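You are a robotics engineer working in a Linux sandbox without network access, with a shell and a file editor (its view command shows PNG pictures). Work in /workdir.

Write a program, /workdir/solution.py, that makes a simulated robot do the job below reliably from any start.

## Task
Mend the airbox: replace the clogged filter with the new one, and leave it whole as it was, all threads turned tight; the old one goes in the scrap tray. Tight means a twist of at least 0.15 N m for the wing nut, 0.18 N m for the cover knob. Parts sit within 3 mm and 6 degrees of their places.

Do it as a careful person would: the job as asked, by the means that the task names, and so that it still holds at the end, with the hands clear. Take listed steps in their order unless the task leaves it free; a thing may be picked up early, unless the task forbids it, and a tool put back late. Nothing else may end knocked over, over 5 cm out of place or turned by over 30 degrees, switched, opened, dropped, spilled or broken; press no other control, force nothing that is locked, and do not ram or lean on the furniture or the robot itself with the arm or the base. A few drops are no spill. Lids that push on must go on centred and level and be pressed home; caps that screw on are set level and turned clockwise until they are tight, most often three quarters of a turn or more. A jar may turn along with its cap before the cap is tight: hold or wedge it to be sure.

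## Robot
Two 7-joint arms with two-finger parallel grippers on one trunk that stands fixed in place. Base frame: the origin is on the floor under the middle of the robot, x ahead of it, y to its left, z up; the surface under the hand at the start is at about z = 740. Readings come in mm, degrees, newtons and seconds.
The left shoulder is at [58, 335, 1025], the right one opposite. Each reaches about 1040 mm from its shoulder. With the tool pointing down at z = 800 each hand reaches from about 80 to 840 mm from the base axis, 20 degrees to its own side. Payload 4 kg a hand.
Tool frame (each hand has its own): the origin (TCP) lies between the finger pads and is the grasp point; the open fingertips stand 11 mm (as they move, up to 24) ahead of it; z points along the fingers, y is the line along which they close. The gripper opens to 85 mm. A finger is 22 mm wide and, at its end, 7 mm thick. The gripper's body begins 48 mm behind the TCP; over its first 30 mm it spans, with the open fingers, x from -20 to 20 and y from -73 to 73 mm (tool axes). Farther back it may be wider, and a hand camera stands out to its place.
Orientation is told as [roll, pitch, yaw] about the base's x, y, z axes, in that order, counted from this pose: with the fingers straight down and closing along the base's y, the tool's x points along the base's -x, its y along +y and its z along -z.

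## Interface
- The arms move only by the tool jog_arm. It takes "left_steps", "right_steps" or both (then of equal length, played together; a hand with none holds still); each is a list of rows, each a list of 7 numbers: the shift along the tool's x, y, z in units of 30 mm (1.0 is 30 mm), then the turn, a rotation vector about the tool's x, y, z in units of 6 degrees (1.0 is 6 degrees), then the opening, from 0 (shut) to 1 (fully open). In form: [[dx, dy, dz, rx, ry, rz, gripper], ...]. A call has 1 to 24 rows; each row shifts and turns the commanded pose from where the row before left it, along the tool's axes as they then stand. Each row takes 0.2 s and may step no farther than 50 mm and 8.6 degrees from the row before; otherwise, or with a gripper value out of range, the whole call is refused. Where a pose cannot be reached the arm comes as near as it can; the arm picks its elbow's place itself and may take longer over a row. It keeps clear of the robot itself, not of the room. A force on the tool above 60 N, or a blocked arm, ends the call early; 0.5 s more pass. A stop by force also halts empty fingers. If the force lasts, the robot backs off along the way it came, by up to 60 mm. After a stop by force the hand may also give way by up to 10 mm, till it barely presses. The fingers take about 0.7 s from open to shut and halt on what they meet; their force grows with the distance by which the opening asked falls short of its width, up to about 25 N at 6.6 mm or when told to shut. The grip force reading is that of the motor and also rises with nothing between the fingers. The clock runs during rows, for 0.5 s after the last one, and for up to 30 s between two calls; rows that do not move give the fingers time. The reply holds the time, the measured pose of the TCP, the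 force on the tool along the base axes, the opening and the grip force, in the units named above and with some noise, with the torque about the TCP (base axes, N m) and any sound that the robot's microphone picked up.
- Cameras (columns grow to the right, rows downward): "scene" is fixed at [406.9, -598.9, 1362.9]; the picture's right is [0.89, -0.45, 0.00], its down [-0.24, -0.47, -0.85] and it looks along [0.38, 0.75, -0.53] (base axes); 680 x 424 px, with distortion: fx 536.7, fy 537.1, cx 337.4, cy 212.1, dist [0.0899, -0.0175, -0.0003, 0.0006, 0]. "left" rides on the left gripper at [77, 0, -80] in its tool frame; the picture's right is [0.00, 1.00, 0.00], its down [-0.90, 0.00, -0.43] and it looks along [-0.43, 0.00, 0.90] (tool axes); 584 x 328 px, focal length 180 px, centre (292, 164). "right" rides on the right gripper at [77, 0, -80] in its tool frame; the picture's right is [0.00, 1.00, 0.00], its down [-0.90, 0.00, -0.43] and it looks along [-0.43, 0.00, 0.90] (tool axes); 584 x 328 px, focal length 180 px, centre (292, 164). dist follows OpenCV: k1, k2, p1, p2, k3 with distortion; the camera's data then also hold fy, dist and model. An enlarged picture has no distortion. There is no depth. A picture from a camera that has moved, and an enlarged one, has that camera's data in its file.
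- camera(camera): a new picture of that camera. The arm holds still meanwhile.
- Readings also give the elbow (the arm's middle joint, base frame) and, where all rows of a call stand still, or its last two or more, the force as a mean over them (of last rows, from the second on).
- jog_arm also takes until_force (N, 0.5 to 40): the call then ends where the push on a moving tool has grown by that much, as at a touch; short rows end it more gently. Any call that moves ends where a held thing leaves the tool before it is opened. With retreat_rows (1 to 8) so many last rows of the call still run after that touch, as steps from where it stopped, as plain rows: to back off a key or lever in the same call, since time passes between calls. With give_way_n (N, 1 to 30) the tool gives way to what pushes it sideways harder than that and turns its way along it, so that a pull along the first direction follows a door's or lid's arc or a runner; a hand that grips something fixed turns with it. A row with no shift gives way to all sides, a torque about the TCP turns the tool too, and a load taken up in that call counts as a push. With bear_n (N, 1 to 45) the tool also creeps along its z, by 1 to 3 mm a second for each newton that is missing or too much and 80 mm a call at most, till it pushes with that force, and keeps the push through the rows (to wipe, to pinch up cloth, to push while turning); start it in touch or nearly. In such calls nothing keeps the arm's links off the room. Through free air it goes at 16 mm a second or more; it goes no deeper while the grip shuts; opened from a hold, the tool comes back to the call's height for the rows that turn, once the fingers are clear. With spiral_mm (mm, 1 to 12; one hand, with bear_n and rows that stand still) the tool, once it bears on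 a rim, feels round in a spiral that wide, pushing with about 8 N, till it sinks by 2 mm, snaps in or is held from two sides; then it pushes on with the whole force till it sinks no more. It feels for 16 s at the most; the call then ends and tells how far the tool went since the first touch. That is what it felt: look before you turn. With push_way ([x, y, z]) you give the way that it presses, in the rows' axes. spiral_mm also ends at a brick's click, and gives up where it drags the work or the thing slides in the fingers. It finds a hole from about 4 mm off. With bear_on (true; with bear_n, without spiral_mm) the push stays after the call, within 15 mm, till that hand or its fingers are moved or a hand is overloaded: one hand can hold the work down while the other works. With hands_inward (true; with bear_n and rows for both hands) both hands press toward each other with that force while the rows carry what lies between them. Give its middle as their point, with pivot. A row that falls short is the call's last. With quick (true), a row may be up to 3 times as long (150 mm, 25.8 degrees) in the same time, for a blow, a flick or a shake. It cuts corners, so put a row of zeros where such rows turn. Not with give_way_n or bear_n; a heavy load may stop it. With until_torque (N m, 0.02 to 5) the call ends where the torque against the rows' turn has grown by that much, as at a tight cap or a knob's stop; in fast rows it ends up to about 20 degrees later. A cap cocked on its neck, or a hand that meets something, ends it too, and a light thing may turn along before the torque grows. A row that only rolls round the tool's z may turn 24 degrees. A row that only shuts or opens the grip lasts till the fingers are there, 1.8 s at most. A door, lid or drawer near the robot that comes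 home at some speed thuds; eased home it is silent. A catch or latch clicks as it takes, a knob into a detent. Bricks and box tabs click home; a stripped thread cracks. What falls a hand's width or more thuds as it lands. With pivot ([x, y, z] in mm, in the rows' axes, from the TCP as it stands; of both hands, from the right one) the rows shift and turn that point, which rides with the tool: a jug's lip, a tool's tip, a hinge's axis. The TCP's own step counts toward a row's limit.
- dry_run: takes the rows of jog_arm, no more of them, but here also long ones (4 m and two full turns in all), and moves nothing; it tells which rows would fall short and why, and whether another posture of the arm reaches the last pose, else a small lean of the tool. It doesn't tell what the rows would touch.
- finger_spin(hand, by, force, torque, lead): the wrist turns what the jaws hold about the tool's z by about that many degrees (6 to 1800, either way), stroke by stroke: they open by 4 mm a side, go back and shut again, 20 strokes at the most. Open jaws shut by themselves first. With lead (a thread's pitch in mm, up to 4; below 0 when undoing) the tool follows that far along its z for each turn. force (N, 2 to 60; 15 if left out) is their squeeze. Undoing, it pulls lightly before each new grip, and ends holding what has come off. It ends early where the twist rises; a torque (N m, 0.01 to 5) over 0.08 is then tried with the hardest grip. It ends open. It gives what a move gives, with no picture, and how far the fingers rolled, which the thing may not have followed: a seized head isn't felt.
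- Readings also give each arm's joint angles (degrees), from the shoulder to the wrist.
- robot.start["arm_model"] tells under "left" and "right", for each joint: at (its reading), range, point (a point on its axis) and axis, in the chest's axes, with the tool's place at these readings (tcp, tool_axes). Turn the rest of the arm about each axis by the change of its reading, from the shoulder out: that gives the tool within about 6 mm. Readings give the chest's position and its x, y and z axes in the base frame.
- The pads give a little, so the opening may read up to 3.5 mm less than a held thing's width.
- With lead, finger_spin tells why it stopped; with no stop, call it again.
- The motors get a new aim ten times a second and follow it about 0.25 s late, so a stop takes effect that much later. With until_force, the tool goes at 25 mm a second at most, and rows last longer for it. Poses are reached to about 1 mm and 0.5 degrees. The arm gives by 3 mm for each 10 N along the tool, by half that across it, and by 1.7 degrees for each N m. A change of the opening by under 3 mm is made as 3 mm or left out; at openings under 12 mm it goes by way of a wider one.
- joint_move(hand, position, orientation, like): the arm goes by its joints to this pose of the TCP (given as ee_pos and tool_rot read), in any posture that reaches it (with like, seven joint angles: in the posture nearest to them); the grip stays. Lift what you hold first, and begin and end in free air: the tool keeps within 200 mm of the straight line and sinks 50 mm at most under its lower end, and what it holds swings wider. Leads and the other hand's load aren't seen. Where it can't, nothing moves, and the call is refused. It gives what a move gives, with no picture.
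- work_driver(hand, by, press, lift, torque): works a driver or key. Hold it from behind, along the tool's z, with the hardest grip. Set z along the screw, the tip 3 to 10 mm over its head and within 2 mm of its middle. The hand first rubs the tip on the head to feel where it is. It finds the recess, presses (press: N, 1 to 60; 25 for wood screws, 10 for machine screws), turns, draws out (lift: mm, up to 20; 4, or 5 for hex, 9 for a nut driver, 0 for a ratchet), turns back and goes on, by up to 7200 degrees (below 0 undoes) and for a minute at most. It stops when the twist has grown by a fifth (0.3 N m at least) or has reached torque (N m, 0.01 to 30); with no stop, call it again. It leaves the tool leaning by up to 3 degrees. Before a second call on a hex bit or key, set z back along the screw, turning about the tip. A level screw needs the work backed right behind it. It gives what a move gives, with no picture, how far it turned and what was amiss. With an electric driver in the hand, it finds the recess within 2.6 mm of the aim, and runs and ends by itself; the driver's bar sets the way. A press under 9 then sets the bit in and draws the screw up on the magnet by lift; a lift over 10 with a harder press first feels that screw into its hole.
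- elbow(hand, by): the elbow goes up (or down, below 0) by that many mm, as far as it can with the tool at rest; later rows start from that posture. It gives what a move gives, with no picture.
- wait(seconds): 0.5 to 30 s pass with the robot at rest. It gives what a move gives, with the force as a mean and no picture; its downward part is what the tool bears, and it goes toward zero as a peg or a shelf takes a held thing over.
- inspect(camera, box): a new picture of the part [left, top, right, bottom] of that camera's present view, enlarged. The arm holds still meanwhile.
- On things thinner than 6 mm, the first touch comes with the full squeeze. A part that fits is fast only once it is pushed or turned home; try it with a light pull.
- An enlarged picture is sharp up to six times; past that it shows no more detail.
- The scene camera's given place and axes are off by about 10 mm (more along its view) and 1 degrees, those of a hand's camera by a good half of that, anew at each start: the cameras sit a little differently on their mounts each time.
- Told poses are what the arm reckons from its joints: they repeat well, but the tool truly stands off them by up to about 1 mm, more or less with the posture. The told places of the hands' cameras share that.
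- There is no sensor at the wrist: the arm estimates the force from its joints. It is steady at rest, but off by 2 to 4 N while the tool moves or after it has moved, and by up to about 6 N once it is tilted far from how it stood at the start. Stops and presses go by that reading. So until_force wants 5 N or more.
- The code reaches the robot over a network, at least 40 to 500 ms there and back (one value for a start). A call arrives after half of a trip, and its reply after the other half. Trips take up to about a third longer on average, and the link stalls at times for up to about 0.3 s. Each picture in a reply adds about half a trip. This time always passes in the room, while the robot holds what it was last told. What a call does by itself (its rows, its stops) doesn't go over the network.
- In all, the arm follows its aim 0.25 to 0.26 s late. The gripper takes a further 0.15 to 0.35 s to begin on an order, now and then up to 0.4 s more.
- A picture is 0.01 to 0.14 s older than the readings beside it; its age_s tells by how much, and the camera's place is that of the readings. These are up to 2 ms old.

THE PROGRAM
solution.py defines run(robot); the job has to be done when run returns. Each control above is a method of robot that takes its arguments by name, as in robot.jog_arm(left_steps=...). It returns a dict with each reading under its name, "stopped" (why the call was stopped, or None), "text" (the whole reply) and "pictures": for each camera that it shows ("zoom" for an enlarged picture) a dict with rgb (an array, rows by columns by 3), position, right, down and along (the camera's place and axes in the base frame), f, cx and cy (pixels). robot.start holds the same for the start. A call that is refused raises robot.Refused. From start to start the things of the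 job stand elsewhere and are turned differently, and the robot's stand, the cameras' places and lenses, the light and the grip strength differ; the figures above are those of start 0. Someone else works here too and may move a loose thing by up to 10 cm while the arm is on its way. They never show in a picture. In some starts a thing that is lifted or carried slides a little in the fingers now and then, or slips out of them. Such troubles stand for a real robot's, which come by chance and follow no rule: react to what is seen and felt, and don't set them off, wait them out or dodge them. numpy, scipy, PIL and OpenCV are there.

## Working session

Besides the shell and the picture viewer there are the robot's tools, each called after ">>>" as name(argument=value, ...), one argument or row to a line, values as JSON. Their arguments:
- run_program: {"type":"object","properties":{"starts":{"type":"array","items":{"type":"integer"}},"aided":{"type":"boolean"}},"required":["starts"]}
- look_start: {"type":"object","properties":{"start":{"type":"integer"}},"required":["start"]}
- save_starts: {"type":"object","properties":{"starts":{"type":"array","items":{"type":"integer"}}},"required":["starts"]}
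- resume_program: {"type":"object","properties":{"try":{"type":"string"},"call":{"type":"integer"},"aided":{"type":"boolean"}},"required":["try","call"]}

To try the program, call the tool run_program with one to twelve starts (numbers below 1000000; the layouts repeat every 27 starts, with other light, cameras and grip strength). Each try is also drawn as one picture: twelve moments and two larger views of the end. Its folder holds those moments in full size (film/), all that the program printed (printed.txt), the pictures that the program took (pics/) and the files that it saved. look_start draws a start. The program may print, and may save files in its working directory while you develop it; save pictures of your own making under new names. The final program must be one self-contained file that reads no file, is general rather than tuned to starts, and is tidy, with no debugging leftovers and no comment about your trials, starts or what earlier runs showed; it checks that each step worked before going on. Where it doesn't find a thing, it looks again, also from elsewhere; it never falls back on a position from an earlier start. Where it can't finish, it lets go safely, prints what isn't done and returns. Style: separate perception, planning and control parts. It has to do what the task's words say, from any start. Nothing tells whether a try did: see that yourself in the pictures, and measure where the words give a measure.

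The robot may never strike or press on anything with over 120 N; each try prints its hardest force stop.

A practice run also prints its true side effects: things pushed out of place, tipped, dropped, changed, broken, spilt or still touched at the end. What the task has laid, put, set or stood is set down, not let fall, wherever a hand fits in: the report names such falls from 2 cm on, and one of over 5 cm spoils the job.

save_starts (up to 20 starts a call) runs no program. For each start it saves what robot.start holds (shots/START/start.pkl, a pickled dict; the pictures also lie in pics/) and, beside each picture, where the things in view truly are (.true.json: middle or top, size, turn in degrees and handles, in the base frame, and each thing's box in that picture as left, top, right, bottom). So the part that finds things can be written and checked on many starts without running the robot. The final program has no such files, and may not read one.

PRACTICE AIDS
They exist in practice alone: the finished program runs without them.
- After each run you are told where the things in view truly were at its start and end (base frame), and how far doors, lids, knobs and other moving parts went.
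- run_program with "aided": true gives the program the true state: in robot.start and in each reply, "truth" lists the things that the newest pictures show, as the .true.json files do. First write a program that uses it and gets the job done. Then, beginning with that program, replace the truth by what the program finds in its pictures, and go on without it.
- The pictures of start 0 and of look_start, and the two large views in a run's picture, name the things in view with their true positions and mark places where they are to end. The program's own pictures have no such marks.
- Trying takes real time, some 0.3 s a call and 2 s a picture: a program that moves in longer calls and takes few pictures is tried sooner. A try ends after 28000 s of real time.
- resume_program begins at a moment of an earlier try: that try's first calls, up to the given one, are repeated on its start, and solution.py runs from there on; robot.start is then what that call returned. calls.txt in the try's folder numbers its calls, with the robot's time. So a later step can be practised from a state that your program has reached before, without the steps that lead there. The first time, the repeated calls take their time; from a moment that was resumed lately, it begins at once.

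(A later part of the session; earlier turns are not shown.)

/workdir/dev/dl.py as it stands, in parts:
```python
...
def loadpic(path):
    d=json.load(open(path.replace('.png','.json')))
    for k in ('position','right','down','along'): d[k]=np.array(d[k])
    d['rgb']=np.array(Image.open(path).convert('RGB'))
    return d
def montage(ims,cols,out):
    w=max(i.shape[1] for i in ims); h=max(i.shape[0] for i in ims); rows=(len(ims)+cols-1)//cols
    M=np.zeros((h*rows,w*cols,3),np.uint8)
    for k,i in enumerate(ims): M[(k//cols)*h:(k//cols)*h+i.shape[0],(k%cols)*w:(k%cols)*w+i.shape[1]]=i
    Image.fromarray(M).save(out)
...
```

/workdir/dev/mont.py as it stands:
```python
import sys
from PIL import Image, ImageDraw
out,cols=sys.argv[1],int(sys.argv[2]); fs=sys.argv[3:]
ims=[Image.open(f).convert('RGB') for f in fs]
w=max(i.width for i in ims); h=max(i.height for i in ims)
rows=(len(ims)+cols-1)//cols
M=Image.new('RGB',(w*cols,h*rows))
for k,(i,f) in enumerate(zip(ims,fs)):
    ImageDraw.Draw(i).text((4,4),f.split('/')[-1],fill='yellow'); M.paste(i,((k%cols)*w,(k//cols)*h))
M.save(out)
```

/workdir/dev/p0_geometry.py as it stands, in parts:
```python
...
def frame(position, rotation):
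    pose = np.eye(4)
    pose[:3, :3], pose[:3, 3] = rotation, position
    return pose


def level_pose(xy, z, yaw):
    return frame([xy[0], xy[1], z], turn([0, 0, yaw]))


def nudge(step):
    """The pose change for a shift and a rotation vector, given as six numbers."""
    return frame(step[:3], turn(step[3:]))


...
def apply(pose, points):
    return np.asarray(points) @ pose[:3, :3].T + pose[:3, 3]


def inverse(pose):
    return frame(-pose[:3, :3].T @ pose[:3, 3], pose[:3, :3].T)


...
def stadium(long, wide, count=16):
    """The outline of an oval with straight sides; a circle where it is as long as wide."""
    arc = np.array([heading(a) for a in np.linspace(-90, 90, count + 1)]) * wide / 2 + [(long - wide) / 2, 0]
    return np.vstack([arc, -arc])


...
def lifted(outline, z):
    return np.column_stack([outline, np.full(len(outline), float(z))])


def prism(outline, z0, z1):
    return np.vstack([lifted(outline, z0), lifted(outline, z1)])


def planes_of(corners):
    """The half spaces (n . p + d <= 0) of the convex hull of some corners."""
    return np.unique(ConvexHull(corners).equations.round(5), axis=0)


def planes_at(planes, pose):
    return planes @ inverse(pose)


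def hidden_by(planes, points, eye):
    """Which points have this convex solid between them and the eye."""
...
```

View /tmp/a.png

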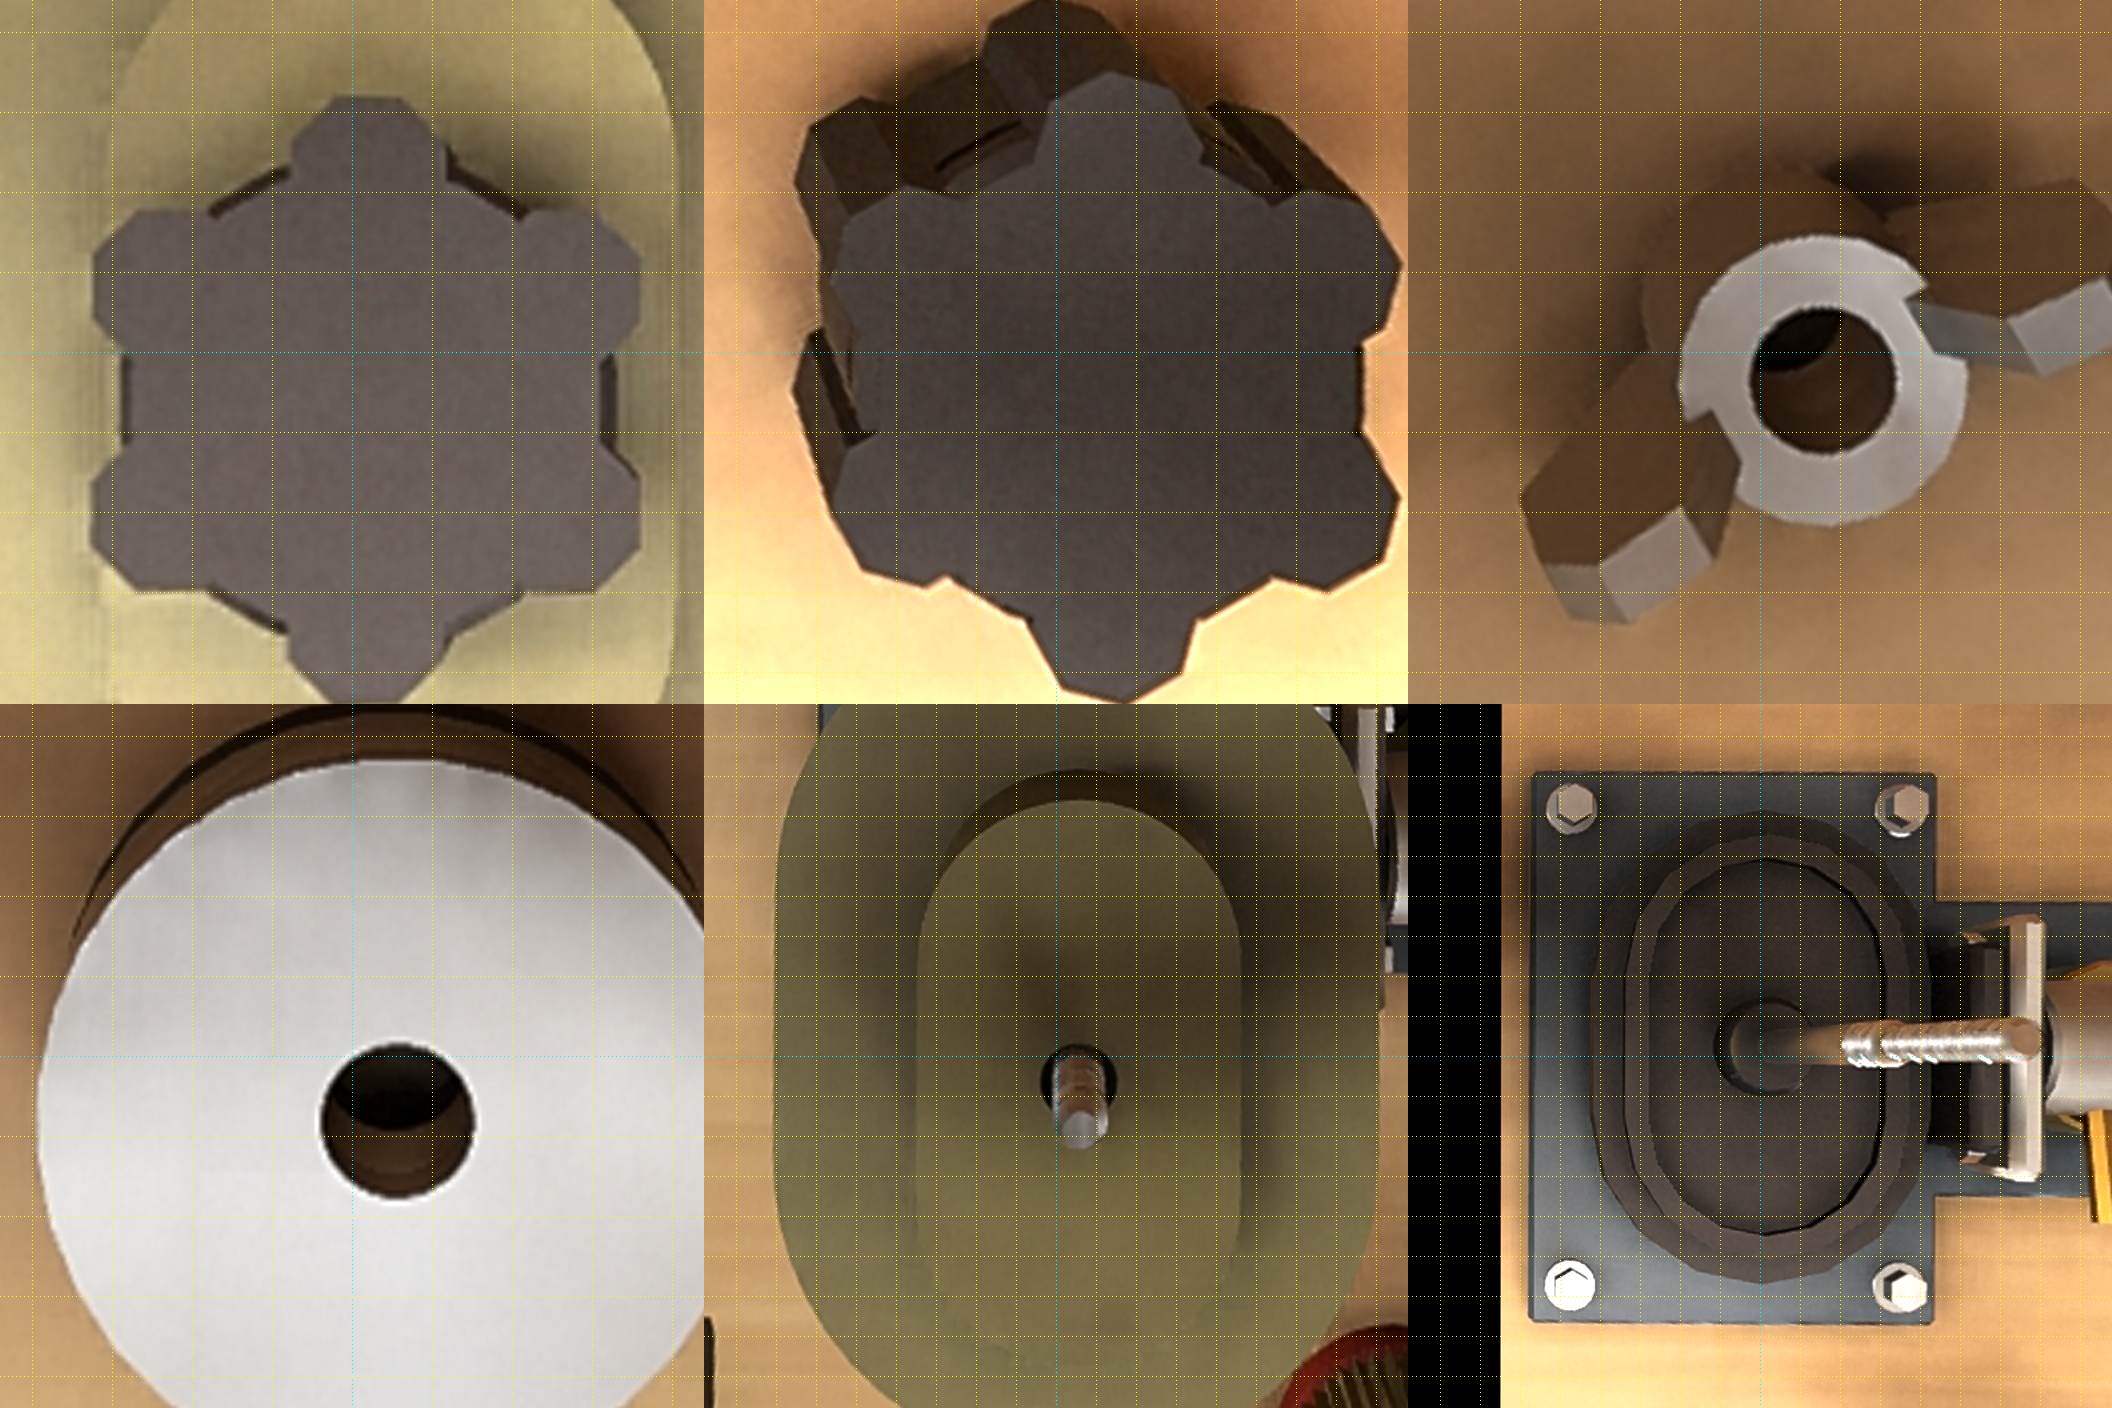

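```bash
cd /workdir; ls; ls dev runs shots; cat dev/p0_geometry.py; cat dev/dl.py; cat dev/explib.py; nproc; free -g
```

```text
dev
pics
runs
shots
solution.py
start0
dev:
dl.py
e1.py
e2.py
e3.py
e4.py
e5.py
e6.py
e7.py
e8.py
e9.py
explib.py
mont.py
p0_geometry.py
pr.sh
t1.py

runs:
002_start0
004_start0
005_start0
006_start0
007_start0
008_start0
009_start0
010_start0
011_start0
012_start0
013_start0

shots:
0
1
10
11
12
13
14
15
16
2
3
4
5
6
7
8
9
"""Mend the airbox: replace its clogged filter and put it together again.

From the bottom up the stud carries the filter, the sealing plate, the wing nut, the cover and the knob.  The hand
nearest to the airbox does all the work on the stud; the other one passes the filters where that hand can't reach.

Lengths are in mm, angles in degrees.  A pose is a 4 x 4 matrix in the base frame.  A part's frame has its origin in
the middle of its underside, x along its length and z up.  A hand's frame has its origin at the TCP and is the tool
frame turned half round its y: z points up the fingers, so that a hand and the part it holds have the same axes.
"""
import math
from dataclasses import dataclass, field

import cv2
import numpy as np
from scipy import ndimage
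from scipy.spatial import ConvexHull
from scipy.spatial.transform import Rotation


class Trouble(Exception):
    """A step did not work, and the job can't go on."""


# ======================================================================================================================
# Geometry
# ======================================================================================================================

def wrap(angle, period=360.0):
    return (angle + period / 2) % period - period / 2


def heading(angle):
    return np.array([math.cos(math.radians(angle)), math.sin(math.radians(angle))])


def bearing(vector):
    return math.degrees(math.atan2(vector[1], vector[0]))


def length(vector):
    return float(np.linalg.norm(vector))


def turn(vector):
    return Rotation.from_rotvec(vector, degrees=True).as_matrix()


def frame(position, rotation):
    pose = np.eye(4)
    pose[:3, :3], pose[:3, 3] = rotation, position
    return pose


def level_pose(xy, z, yaw):
    return frame([xy[0], xy[1], z], turn([0, 0, yaw]))


def nudge(step):
    """The pose change for a shift and a rotation vector, given as six numbers."""
    return frame(step[:3], turn(step[3:]))


def moved(pose, dx=0.0, dy=0.0, dz=0.0):
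    return frame(pose[:3, 3] + [dx, dy, dz], pose[:3, :3])


def at_height(pose, z):
    return moved(pose, dz=z - pose[2, 3])


def apply(pose, points):
    return np.asarray(points) @ pose[:3, :3].T + pose[:3, 3]


def inverse(pose):
    return frame(-pose[:3, :3].T @ pose[:3, 3], pose[:3, :3].T)


def xy_of(pose):
    return pose[:2, 3]


def yaw_of(pose):
    return bearing([pose[0, 0] + pose[1, 1], pose[1, 0] - pose[0, 1]])


def tilt_of(pose):
    return math.degrees(math.acos(min(1.0, max(-1.0, pose[2, 2]))))


def stadium(long, wide, count=16):
    """The outline of an oval with straight sides; a circle where it is as long as wide."""
    arc = np.array([heading(a) for a in np.linspace(-90, 90, count + 1)]) * wide / 2 + [(long - wide) / 2, 0]
    return np.vstack([arc, -arc])


def rectangle(x0, x1, y0, y1):
    return np.array([[x0, y0], [x1, y0], [x1, y1], [x0, y1]], float)


def lifted(outline, z):
    return np.column_stack([outline, np.full(len(outline), float(z))])


def prism(outline, z0, z1):
    return np.vstack([lifted(outline, z0), lifted(outline, z1)])


def planes_of(corners):
    """The half spaces (n . p + d <= 0) of the convex hull of some corners."""
    return np.unique(ConvexHull(corners).equations.round(5), axis=0)


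def planes_at(planes, pose):
    return planes @ inverse(pose)


def hidden_by(planes, points, eye):
    """Which points have this convex solid between them and the eye."""
    start = points @ planes[:, :3].T + planes[:, 3] + 0.25
    slope = (eye - points) @ planes[:, :3].T
    crossing = -start / np.where(np.abs(slope) < 1e-9, 1e-9, slope)
    enter = np.where(slope < 0, crossing, 0.0).max(axis=1)
    leave = np.where(slope >= 0, crossing, 1.0).min(axis=1)
    return np.maximum(enter, 0.0) < np.minimum(leave, 1.0)


import json, glob, os, sys
import numpy as np, cv2
from PIL import Image
def loadpic(path):
    d=json.load(open(path.replace('.png','.json')))
    for k in ('position','right','down','along'): d[k]=np.array(d[k])
    d['rgb']=np.array(Image.open(path).convert('RGB'))
    return d
def montage(ims,cols,out):
    w=max(i.shape[1] for i in ims); h=max(i.shape[0] for i in ims); rows=(len(ims)+cols-1)//cols
    M=np.zeros((h*rows,w*cols,3),np.uint8)
    for k,i in enumerate(ims): M[(k//cols)*h:(k//cols)*h+i.shape[0],(k%cols)*w:(k%cols)*w+i.shape[1]]=i
    Image.fromarray(M).save(out)
def ortho(p,c,z,half,ppm,grid=5,gain=1.0):
    n=int(2*half*ppm); a=(np.arange(n)+.5)/ppm-half
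    X,Y=np.meshgrid(c[0]+a,c[1]-a); P=np.dstack([X,Y,np.full_like(X,z)])-p['position']
    d=P@p['along']; u=p['cx']+p['f']*(P@p['right'])/d-.5; v=p['cy']+p['f']*(P@p['down'])/d-.5
    o=cv2.remap(p['rgb'],u.astype('f'),v.astype('f'),cv2.INTER_CUBIC); o=np.clip(o*gain,0,255).astype(np.uint8)
    if grid:
        for g in np.arange(-(half//grid)*grid,half,grid):
            k=int((g+half)*ppm); o[k,::4]=(0,255,255) if g==0 else (255,255,0); o[::4,k]=(0,255,255) if g==0 else (255,255,0)
    return o
import numpy as np, math, pickle
from scipy.spatial.transform import Rotation as Rot
R0=np.diag([-1.,1,-1])
def Rof(rpy): return Rot.from_euler('xyz',rpy,degrees=True).as_matrix()@R0
class H:
    def __init__(s,robot,side,grip=1.0):
        s.r=robot; s.side=side; s.last=robot.start; s.g=grip; s.n=0
    def get(s,k): return s.last[s.side+'_'+k]
    @property
    def p(s): return np.array(s.get('ee_pos'))
    @property
    def R(s): return Rof(s.get('tool_rot'))
    def show(s,tag):
        r=s.last
        print('%s t=%.1f p=%s rot=%s F=%s M=%s w=%s gf=%s j7=%s stopped=%s'%(tag,r['t'],s.get('ee_pos'),s.get('tool_rot'),s.get('force'),s.get('moment'),s.get('gripper_width'),s.get('finger_force'),s.get('joint angles'),r['stopped']))
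        extra=[l for l in r['text'].split('\n') if not l.startswith(('left_','right_','chest','t:'))]
        if extra: print('     TEXT:',extra)
    def truth(s):
        for t in s.last.get('truth',[]): print('     ',t)
    def jog(s,rows,tag='jog',**k):
        s.last=s.r.jog_arm(**{s.side+'_steps':[[float(x) for x in r] for r in rows]},**k); s.show(tag); return s.last
    def rows(s,p,R,step=40,rstep=8):
        p0,Ra=s.p,s.R
        rv=Rot.from_matrix(Ra.T@R).as_rotvec(degrees=True)
        n=max(1,math.ceil(np.linalg.norm(p-p0)/step),math.ceil(np.linalg.norm(rv)/rstep))
        out=[];Rc=Ra
        for i in range(n):
            out.append([*(Rc.T@(p-p0)/n/30),*(rv/n/6),s.g]); Rc=Rc@Rot.from_rotvec(rv/n,degrees=True).as_matrix()
        return out
    def move(s,p,yaw=None,step=40,tag='move',R=None,**k):
        p=np.array(p,float)
        if R is None: R=s.R if yaw is None else Rof([0,0,yaw])
        rows=s.rows(p,R,step)
        for i in range(0,len(rows),24): s.jog(rows[i:i+24],tag+str(list(np.round(p,1).tolist())),**k)
    def grip(s,mm):
        s.g=mm/85; s.jog([[0,0,0,0,0,0,s.g]]+[[0,0,0,0,0,0,s.g]]*2,'grip%s'%mm)
    def call(s,name,**k):
        s.last=getattr(s.r,name)(**k); s.show(name+str(k)); return s.last
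    def zoom(s,P,half=40,cam=None):
        cam=cam or s.side
        r=s.r.camera(camera=cam); c=r['pictures'][cam]
        d=np.array(P)-c['position']; z=d@c['along']
        u=c['cx']+c['f']*(d@c['right'])/z; v=c['cy']+c['f']*(d@c['down'])/z; h=c['f']*half/z
        Hh,W=c['rgb'].shape[:2]
        r2=s.r.inspect(camera=cam,box=[int(max(0,u-h)),int(max(0,v-h)),int(min(W,u+h)),int(min(Hh,v+h))])
        for t in r.get('truth',[]): print('     ',t)
        return r2['pictures']['zoom']
    def sync(s): 
        s.last=s.r.wait(seconds=0.5)
    def tr(s,*names):
        r=s.r.camera(camera='scene'); r2=s.r.camera(camera=s.side)
        seen=set()
        for t in r['truth']+r2['truth']:
            if t['name'] in names and t['name'] not in seen: seen.add(t['name']); print('     TR',t['name'],t.get('centre'),t.get('yaw'),t.get('tilt'),t.get('foot_top_z'))
    def down(s,z,F=6,step=5,**k):
        p=s.p; n=math.ceil((p[2]-z)/step)
        return s.jog([[0,0,(p[2]-z)/n/30,0,0,0,s.g]]*n,'down%s'%z,until_force=F,**k)
    def fine(s,p,yaw):
        s.move(p,yaw)
2
               total        used        free      shared  buff/cache   available
Mem:               3           0           3           0           0           3
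Swap:              0           0           0
```

View /workdir/start0/pics/000_scene.png

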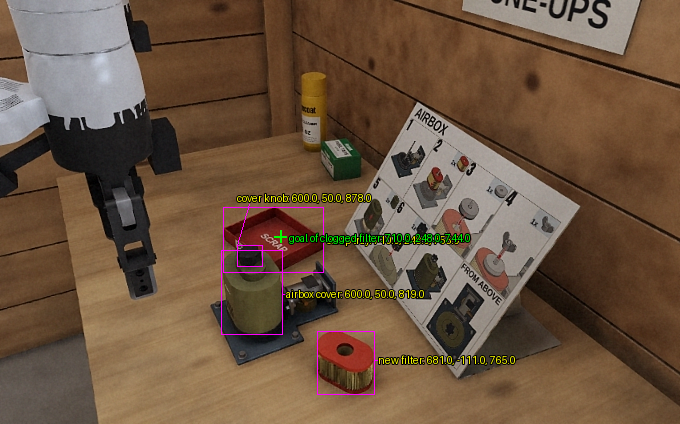

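```bash
cd /workdir; cat dev/e9.py; ls runs/013_start0/pics | head -80; cat shots/0/pics/000_left.true.json; cat runs/013_start0/pics/007_zoom.json; ls shots/0/pics
```

```text
def run(robot):
    h=H(robot,'left',1.0); r=H(robot,'right',1.0)
    r.move([380,-420,1000],-90)
    h.sync()
    def shot(P,half):
        c=robot.camera(camera='left')['pictures']['left']
        d=np.array(P)-c['position']; z=d@c['along']
        u=c['cx']+c['f']*(d@c['right'])/z; v=c['cy']+c['f']*(d@c['down'])/z; hh=c['f']*half/z
        r2=robot.inspect(camera='left',box=[int(max(0,u-hh)),int(max(0,v-hh)),int(min(584,u+hh)),int(min(328,v+hh))])
        print(r2.keys())
    for yaw,z,dx in [(30,935,0),(90,935,0),(90,965,40),(150,935,0),(210,935,0),(270,935,0),(180,990,-60),(90,925,0)]:
        p=np.array([600+dx*math.sin(math.radians(yaw))*0+min(dx,0),50+max(dx,0),z])
        h.move(p,yaw); h.jog([[0,0,0,0,0,0,h.g]]*2,'still')
        shot([600,50,860],62)
        if yaw in (30,90,150,210) and z==935: 
            c=robot.inspect(camera='scene',box=[100,0,400,300])
    # trimming behaviour
    T=np.array([600,50,925.])
    for k in range(6):
        h.move(T,90,tag='trim')
    for w in (60,40,20,0):
        h.grip(w); robot.inspect(camera='left',box=[192,140,392,300])
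    h.down(900,5,1.5)
    h.jog([[0,0,0,0,0,0,h.g]]*3,'still')
    h.move([600,50,925],90)
    h.grip(50)
    h.move([600,50,894],90,step=10)
    h.grip(0)
    def turn(deg,**k):
        n=math.ceil(abs(deg)/k.pop('per',20))
        h.jog([[0,0,0,0,0,deg/n/6,h.g]]*n,'turn%s'%deg,**k)
    turn(-40,per=4); h.tr('cover knob')
    for i in range(22):
        h.jog([[0,0,0,0,0,2/6,h.g]]*2+[[0,0,0,0,0,0,h.g]]*3,'step')
        if i%2: h.tr('cover knob')
000_left.json
000_left.png
000_right.json
000_right.png
000_scene.json
000_scene.png
006_left.json
006_left.png
007_zoom.json
007_zoom.png
008_zoom.json
008_zoom.png
012_left.json
012_left.png
013_zoom.json
013_zoom.png
014_zoom.json
014_zoom.png
017_left.json
017_left.png
018_zoom.json
018_zoom.png
022_left.json
022_left.png
023_zoom.json
023_zoom.png
024_zoom.json
024_zoom.png
028_left.json
028_left.png
029_zoom.json
029_zoom.png
030_zoom.json
030_zoom.png
033_left.json
033_left.png
034_zoom.json
034_zoom.png
038_left.json
038_left.png
039_zoom.json
039_zoom.png
043_left.json
043_left.png
044_zoom.json
044_zoom.png
053_zoom.json
053_zoom.png
055_zoom.json
055_zoom.png
058_zoom.json
058_zoom.png
060_zoom.json
060_zoom.png
070_scene.json
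070_scene.png
071_left.json
071_left.png
074_scene.json
074_scene.png
075_left.json
075_left.png
078_scene.json
078_scene.png
079_left.json
079_left.png
082_scene.json
082_scene.png
083_left.json
083_left.png
086_scene.json
086_scene.png
087_left.json
087_left.png
090_scene.json
090_scene.png
091_left.json
091_left.png
094_scene.json
094_scene.png
{"time_s": 0.0, "things": [{"name": "new filter", "centre": [681.0, -111.0, 765.0], "size": [88.0, 54.0, 50.0], "yaw": -61.0, "tilt": 0, "foot_top_z": [740.0, 790.0], "box": [127, 180, 168, 215]}, {"name": "airbox cover", "centre": [600.0, 50.0, 819.0], "size": [112.0, 78.0, 98.0], "yaw": -90.0, "tilt": 0, "foot_top_z": [770.0, 868.0], "box": [160, 154, 234, 207]}, {"name": "cover knob", "centre": [600.0, 50.0, 878.0], "size": [36.0, 33.0, 20.0], "yaw": -90.0, "tilt": 0, "foot_top_z": [868.0, 888.0], "box": [169, 188, 196, 208]}, {"name": "scrap tray", "top": [710.0, 248.0, 744.0], "size": [150.0, 120.0], "yaw": -75.0}, {"name": "scrap tray", "centre": [710.0, 248.0, 755.0], "size": [160.0, 130.0, 30.0], "yaw": -75.0, "tilt": 0, "foot_top_z": [740.0, 770.0], "box": [257, 175, 330, 232]}]}{"position": [533.4, 11.9, 1015.2], "right": [-0.4996, 0.8663, -0.0014], "down": [0.782, 0.4518, 0.4295], "along": [0.3727, 0.2134, -0.9031], "f": 458.4, "cx": 293.3, "cy": 157.6, "age_s": 0.038}000_left.json
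000_left.png
000_left.true.json
000_right.json
000_right.png
000_right.true.json
000_scene.json
000_scene.png
000_scene.true.json
```

```bash
cd /workdir; python3 dev/mont.py /tmp/m1.png 3 runs/013_start0/pics/{007,013,018,023,029,034}_zoom.png; python3 dev/mont.py /tmp/m2.png 3 runs/006_start0/pics/{042,047,050,063,073,076}_*.png;  python3 dev/mont.py /tmp/m3.png 3 runs/008_start0/pics/{110,119,123,131,138,142}_*.png runs/008_start0/pics/{161,164}_*.png runs/010_start0/pics/186_*.png; python3 -c "
from PIL import Image
for f in ['m1','m2','m3']: print(Image.open('/tmp/'+f+'.png').size)"
```

```text
(1752, 656)
(1752, 656)
(1752, 984)
```

View /tmp/m1.png

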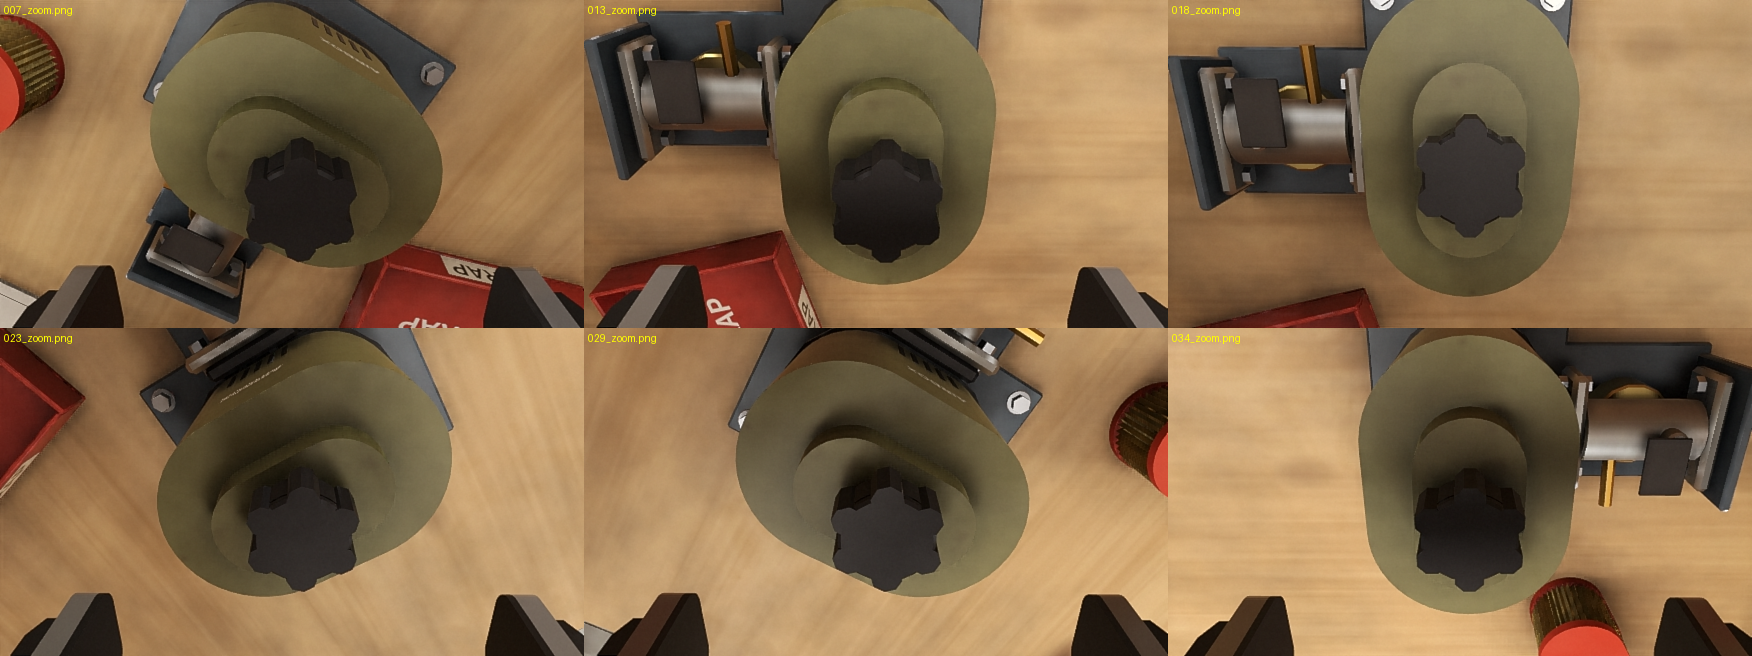

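View /tmp/m2.png

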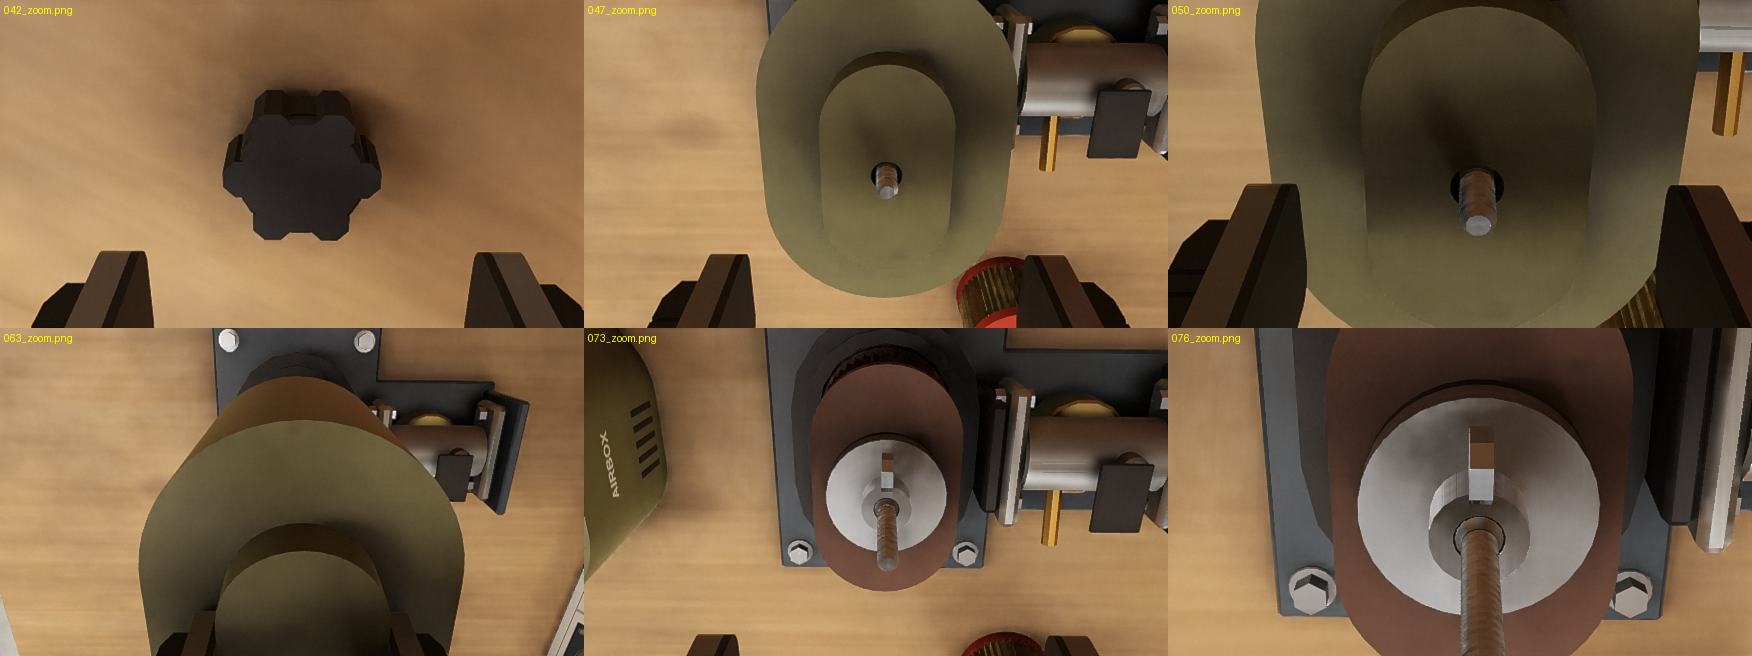

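View /tmp/m3.png

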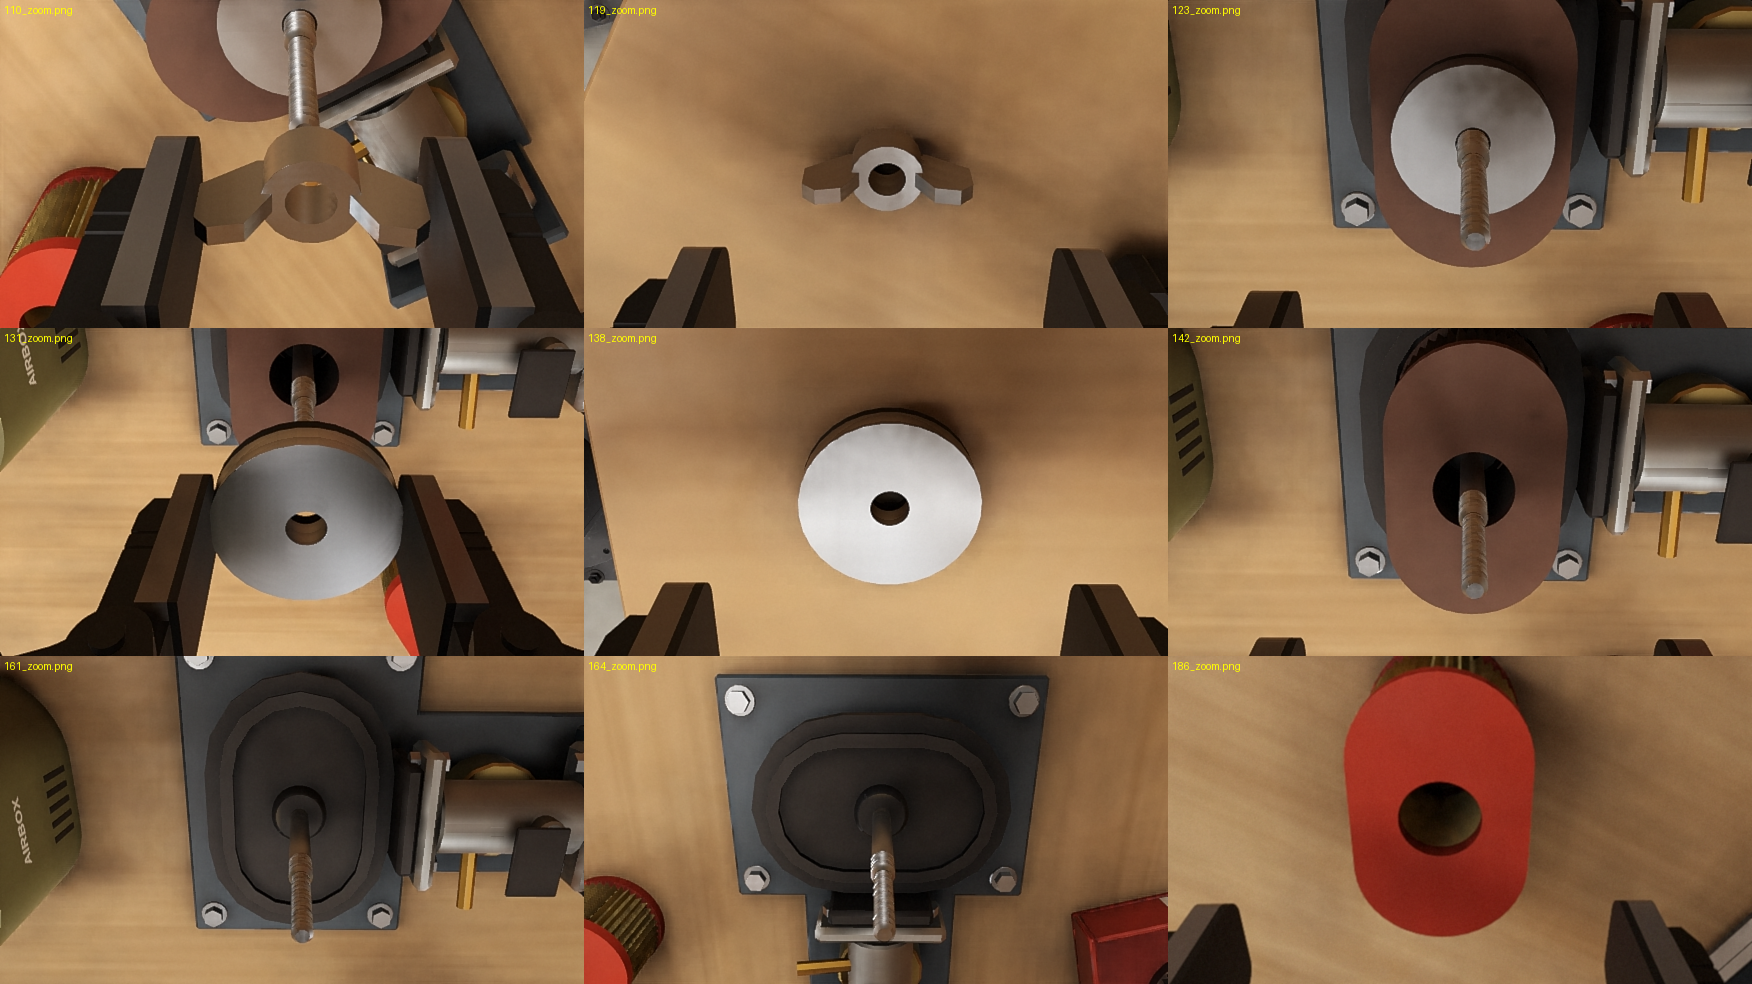

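```bash
cd /workdir/dev; cat > cal0.py <<'EOF'
# measure the cover / knob shapes with a free-dimension bundle fit
exec(open('p0_geometry.py').read())
from dl import *
from scipy.optimize import least_squares
pics=[loadpic('../runs/013_start0/pics/%03d_zoom.png'%k) for k in (7,13,18,23,29,34,39,44)]
def campose(p):
    R=np.column_stack([p['right'],p['down'],p['along']]); u,_,v=np.linalg.svd(R); return frame(p['position'],u@v)
def proj(p,C,P):
    q=apply(inverse(C),P); return q[:,:2]/q[:,2:]*p['f']+[p['cx']-.5,p['cy']-.5]
def stad(L,W,n=12):
    # fixed-count samples with tangents
    a=np.radians(np.linspace(-90,90,2*n+1)[1::2]); arc=np.c_[np.cos(a),np.sin(a)]*W/2+[(L-W)/2,0]; ta=np.c_[-np.sin(a),np.cos(a)]
    s=np.linspace(1,-1,11)[1::2]; st=np.c_[s*(L-W)/2,np.full(5,W/2)]; ts=np.tile([-1.,0],(5,1))
    P=np.vstack([arc,st]);T=np.vstack([ta,ts]); return np.vstack([P,-P]),np.vstack([T,-T])
for p in pics:
    p['C']=campose(p); p['L']=cv2.GaussianBlur(np.log(p['rgb'].astype('f')+15),(0,0),0.8)
def match(p,C,P,T,R):
    uv=proj(p,C,P); d=proj(p,C,P+T*.3)-uv; d/=np.linalg.norm(d,axis=1)[:,None]; n=np.c_[-d[:,1],d[:,0]]
    st=np.arange(-R,R+.01,.5); prof=0
    for k in (-2,-1,0,1,2):
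        q=(uv[:,None]+st[None,:,None]*n[:,None]+k*d[:,None]).astype('f'); prof=prof+cv2.remap(p['L'],q[...,0],q[...,1],cv2.INTER_LINEAR,borderMode=cv2.BORDER_REPLICATE)/5
    g=np.linalg.norm(prof[:,2:]-prof[:,:-2],axis=2); st=st[1:-1]
    pk=(g==ndimage.maximum_filter1d(g,9,axis=1))&(g>0.03); pk[:,0]=pk[:,-1]=False
    m=pk*np.sqrt(g)*np.exp(-(st/R)**2); b=m.argmax(1); i=np.arange(len(P)); ok=(m[i,b]>0)&(uv[:,0]>4)&(uv[:,0]<580)&(uv[:,1]>4)&(uv[:,1]<324)
    b=np.clip(b,1,len(st)-2); a0,a1,a2=g[i,b-1],g[i,b],g[i,b+1]; off=st[b]+.25*(a0-a2)/(a0-2*a1+a2-1e-9)
    return ok,uv+off[:,None]*n,n
# params: cam6, cx,cy,yaw, L,W,zs, Lb,Wb
def model(v):
    M=level_pose([600+v[6],50+v[7]],0,-90+v[8])
    P1,T1=stad(112,78); P2,T2=stad(70+v[10],38+v[11])
    P=np.vstack([lifted(P1,854+v[9]),lifted(P2,868),lifted(P1,770)]); T=lifted(np.vstack([T1,T2,T1]),0)
    return apply(M,P),T@M[:3,:3].T
body=planes_at(planes_of(prism(stadium(112,78),770,853)),level_pose([600,50],0,-90)); kn=planes_at(planes_of(prism(stadium(37,37),867,889)),level_pose([600,50],0,0))
v=np.zeros(12); v[2]=7
for R in (22,16,10,6,4,3,3):
    ms=[]
    for p in pics:
        C=p['C']@nudge(v[:6]); P,T=model(v); ok,q,n=match(p,C,P,T,R)
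        P0,_=model(np.zeros(12)); ok&=~hidden_by(body,P0,C[:3,3])&~hidden_by(kn,P0,C[:3,3])
        if R>8: ok[68*1-10:]=False
        ms.append((ok,q,n))
    def res(v):
        P,T=model(v); out=[]
        for p,(ok,q,n) in zip(pics,ms): out.append((((proj(p,p['C']@nudge(v[:6]),P)-q)*n).sum(1))[ok])
        return np.r_[np.concatenate(out),v[3:6]*.3,v[9:]*.05]
    s=least_squares(res,v,loss='cauchy',f_scale=max(.5,R/8)); v=s.x
    print(R,np.round(v,2),np.median(abs(res(v))),len(res(v)))
ims=[]
for p,(ok,q,n) in zip(pics,ms):
    im=p['rgb'].copy(); P,T=model(v); uv=proj(p,p['C']@nudge(v[:6]),P)
    for a,o in zip(uv,ok):
        if o: cv2.circle(im,(int(a[0]*16),int(a[1]*16)),16,(0,255,0),-1,cv2.LINE_AA,4)
    ims.append(im)
montage(ims,3,'/tmp/o.png'); np.save('cal0.npy',v)
EOF
python3 cal0.py
```

```text
22 [-1.48  0.14  9.46  0.71 -0.32 -0.14  0.06 -0.22 -0.18  0.15 -4.58 -0.85] 0.6662382645240109 409
16 [-3.1  -0.11  9.66  0.71  0.2  -0.25  0.09 -0.21 -0.   -0.16 -4.16 -0.27] 0.35611966170347775 413
10 [-2.98 -0.13  9.55  0.72  0.15 -0.25  0.07 -0.21 -0.04 -0.21 -4.1  -0.12] 0.2773743937583993 417
6 [-2.88 -0.38  9.44  0.64  0.12 -0.25  0.05 -0.21 -0.07 -0.16 -4.01 -0.05] 0.28546719929555286 486
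4 [-2.97 -0.36  9.43  0.65  0.15 -0.26  0.05 -0.22 -0.06 -0.18 -3.99 -0.02] 0.26229594365846093 481
3 [-2.97 -0.34  9.43  0.65  0.15 -0.26  0.05 -0.22 -0.06 -0.19 -3.99 -0.02] 0.2541980591584018 464
3 [-2.95 -0.35  9.43  0.65  0.14 -0.25  0.05 -0.22 -0.07 -0.19 -3.99 -0.01] 0.254411917591612 465
```

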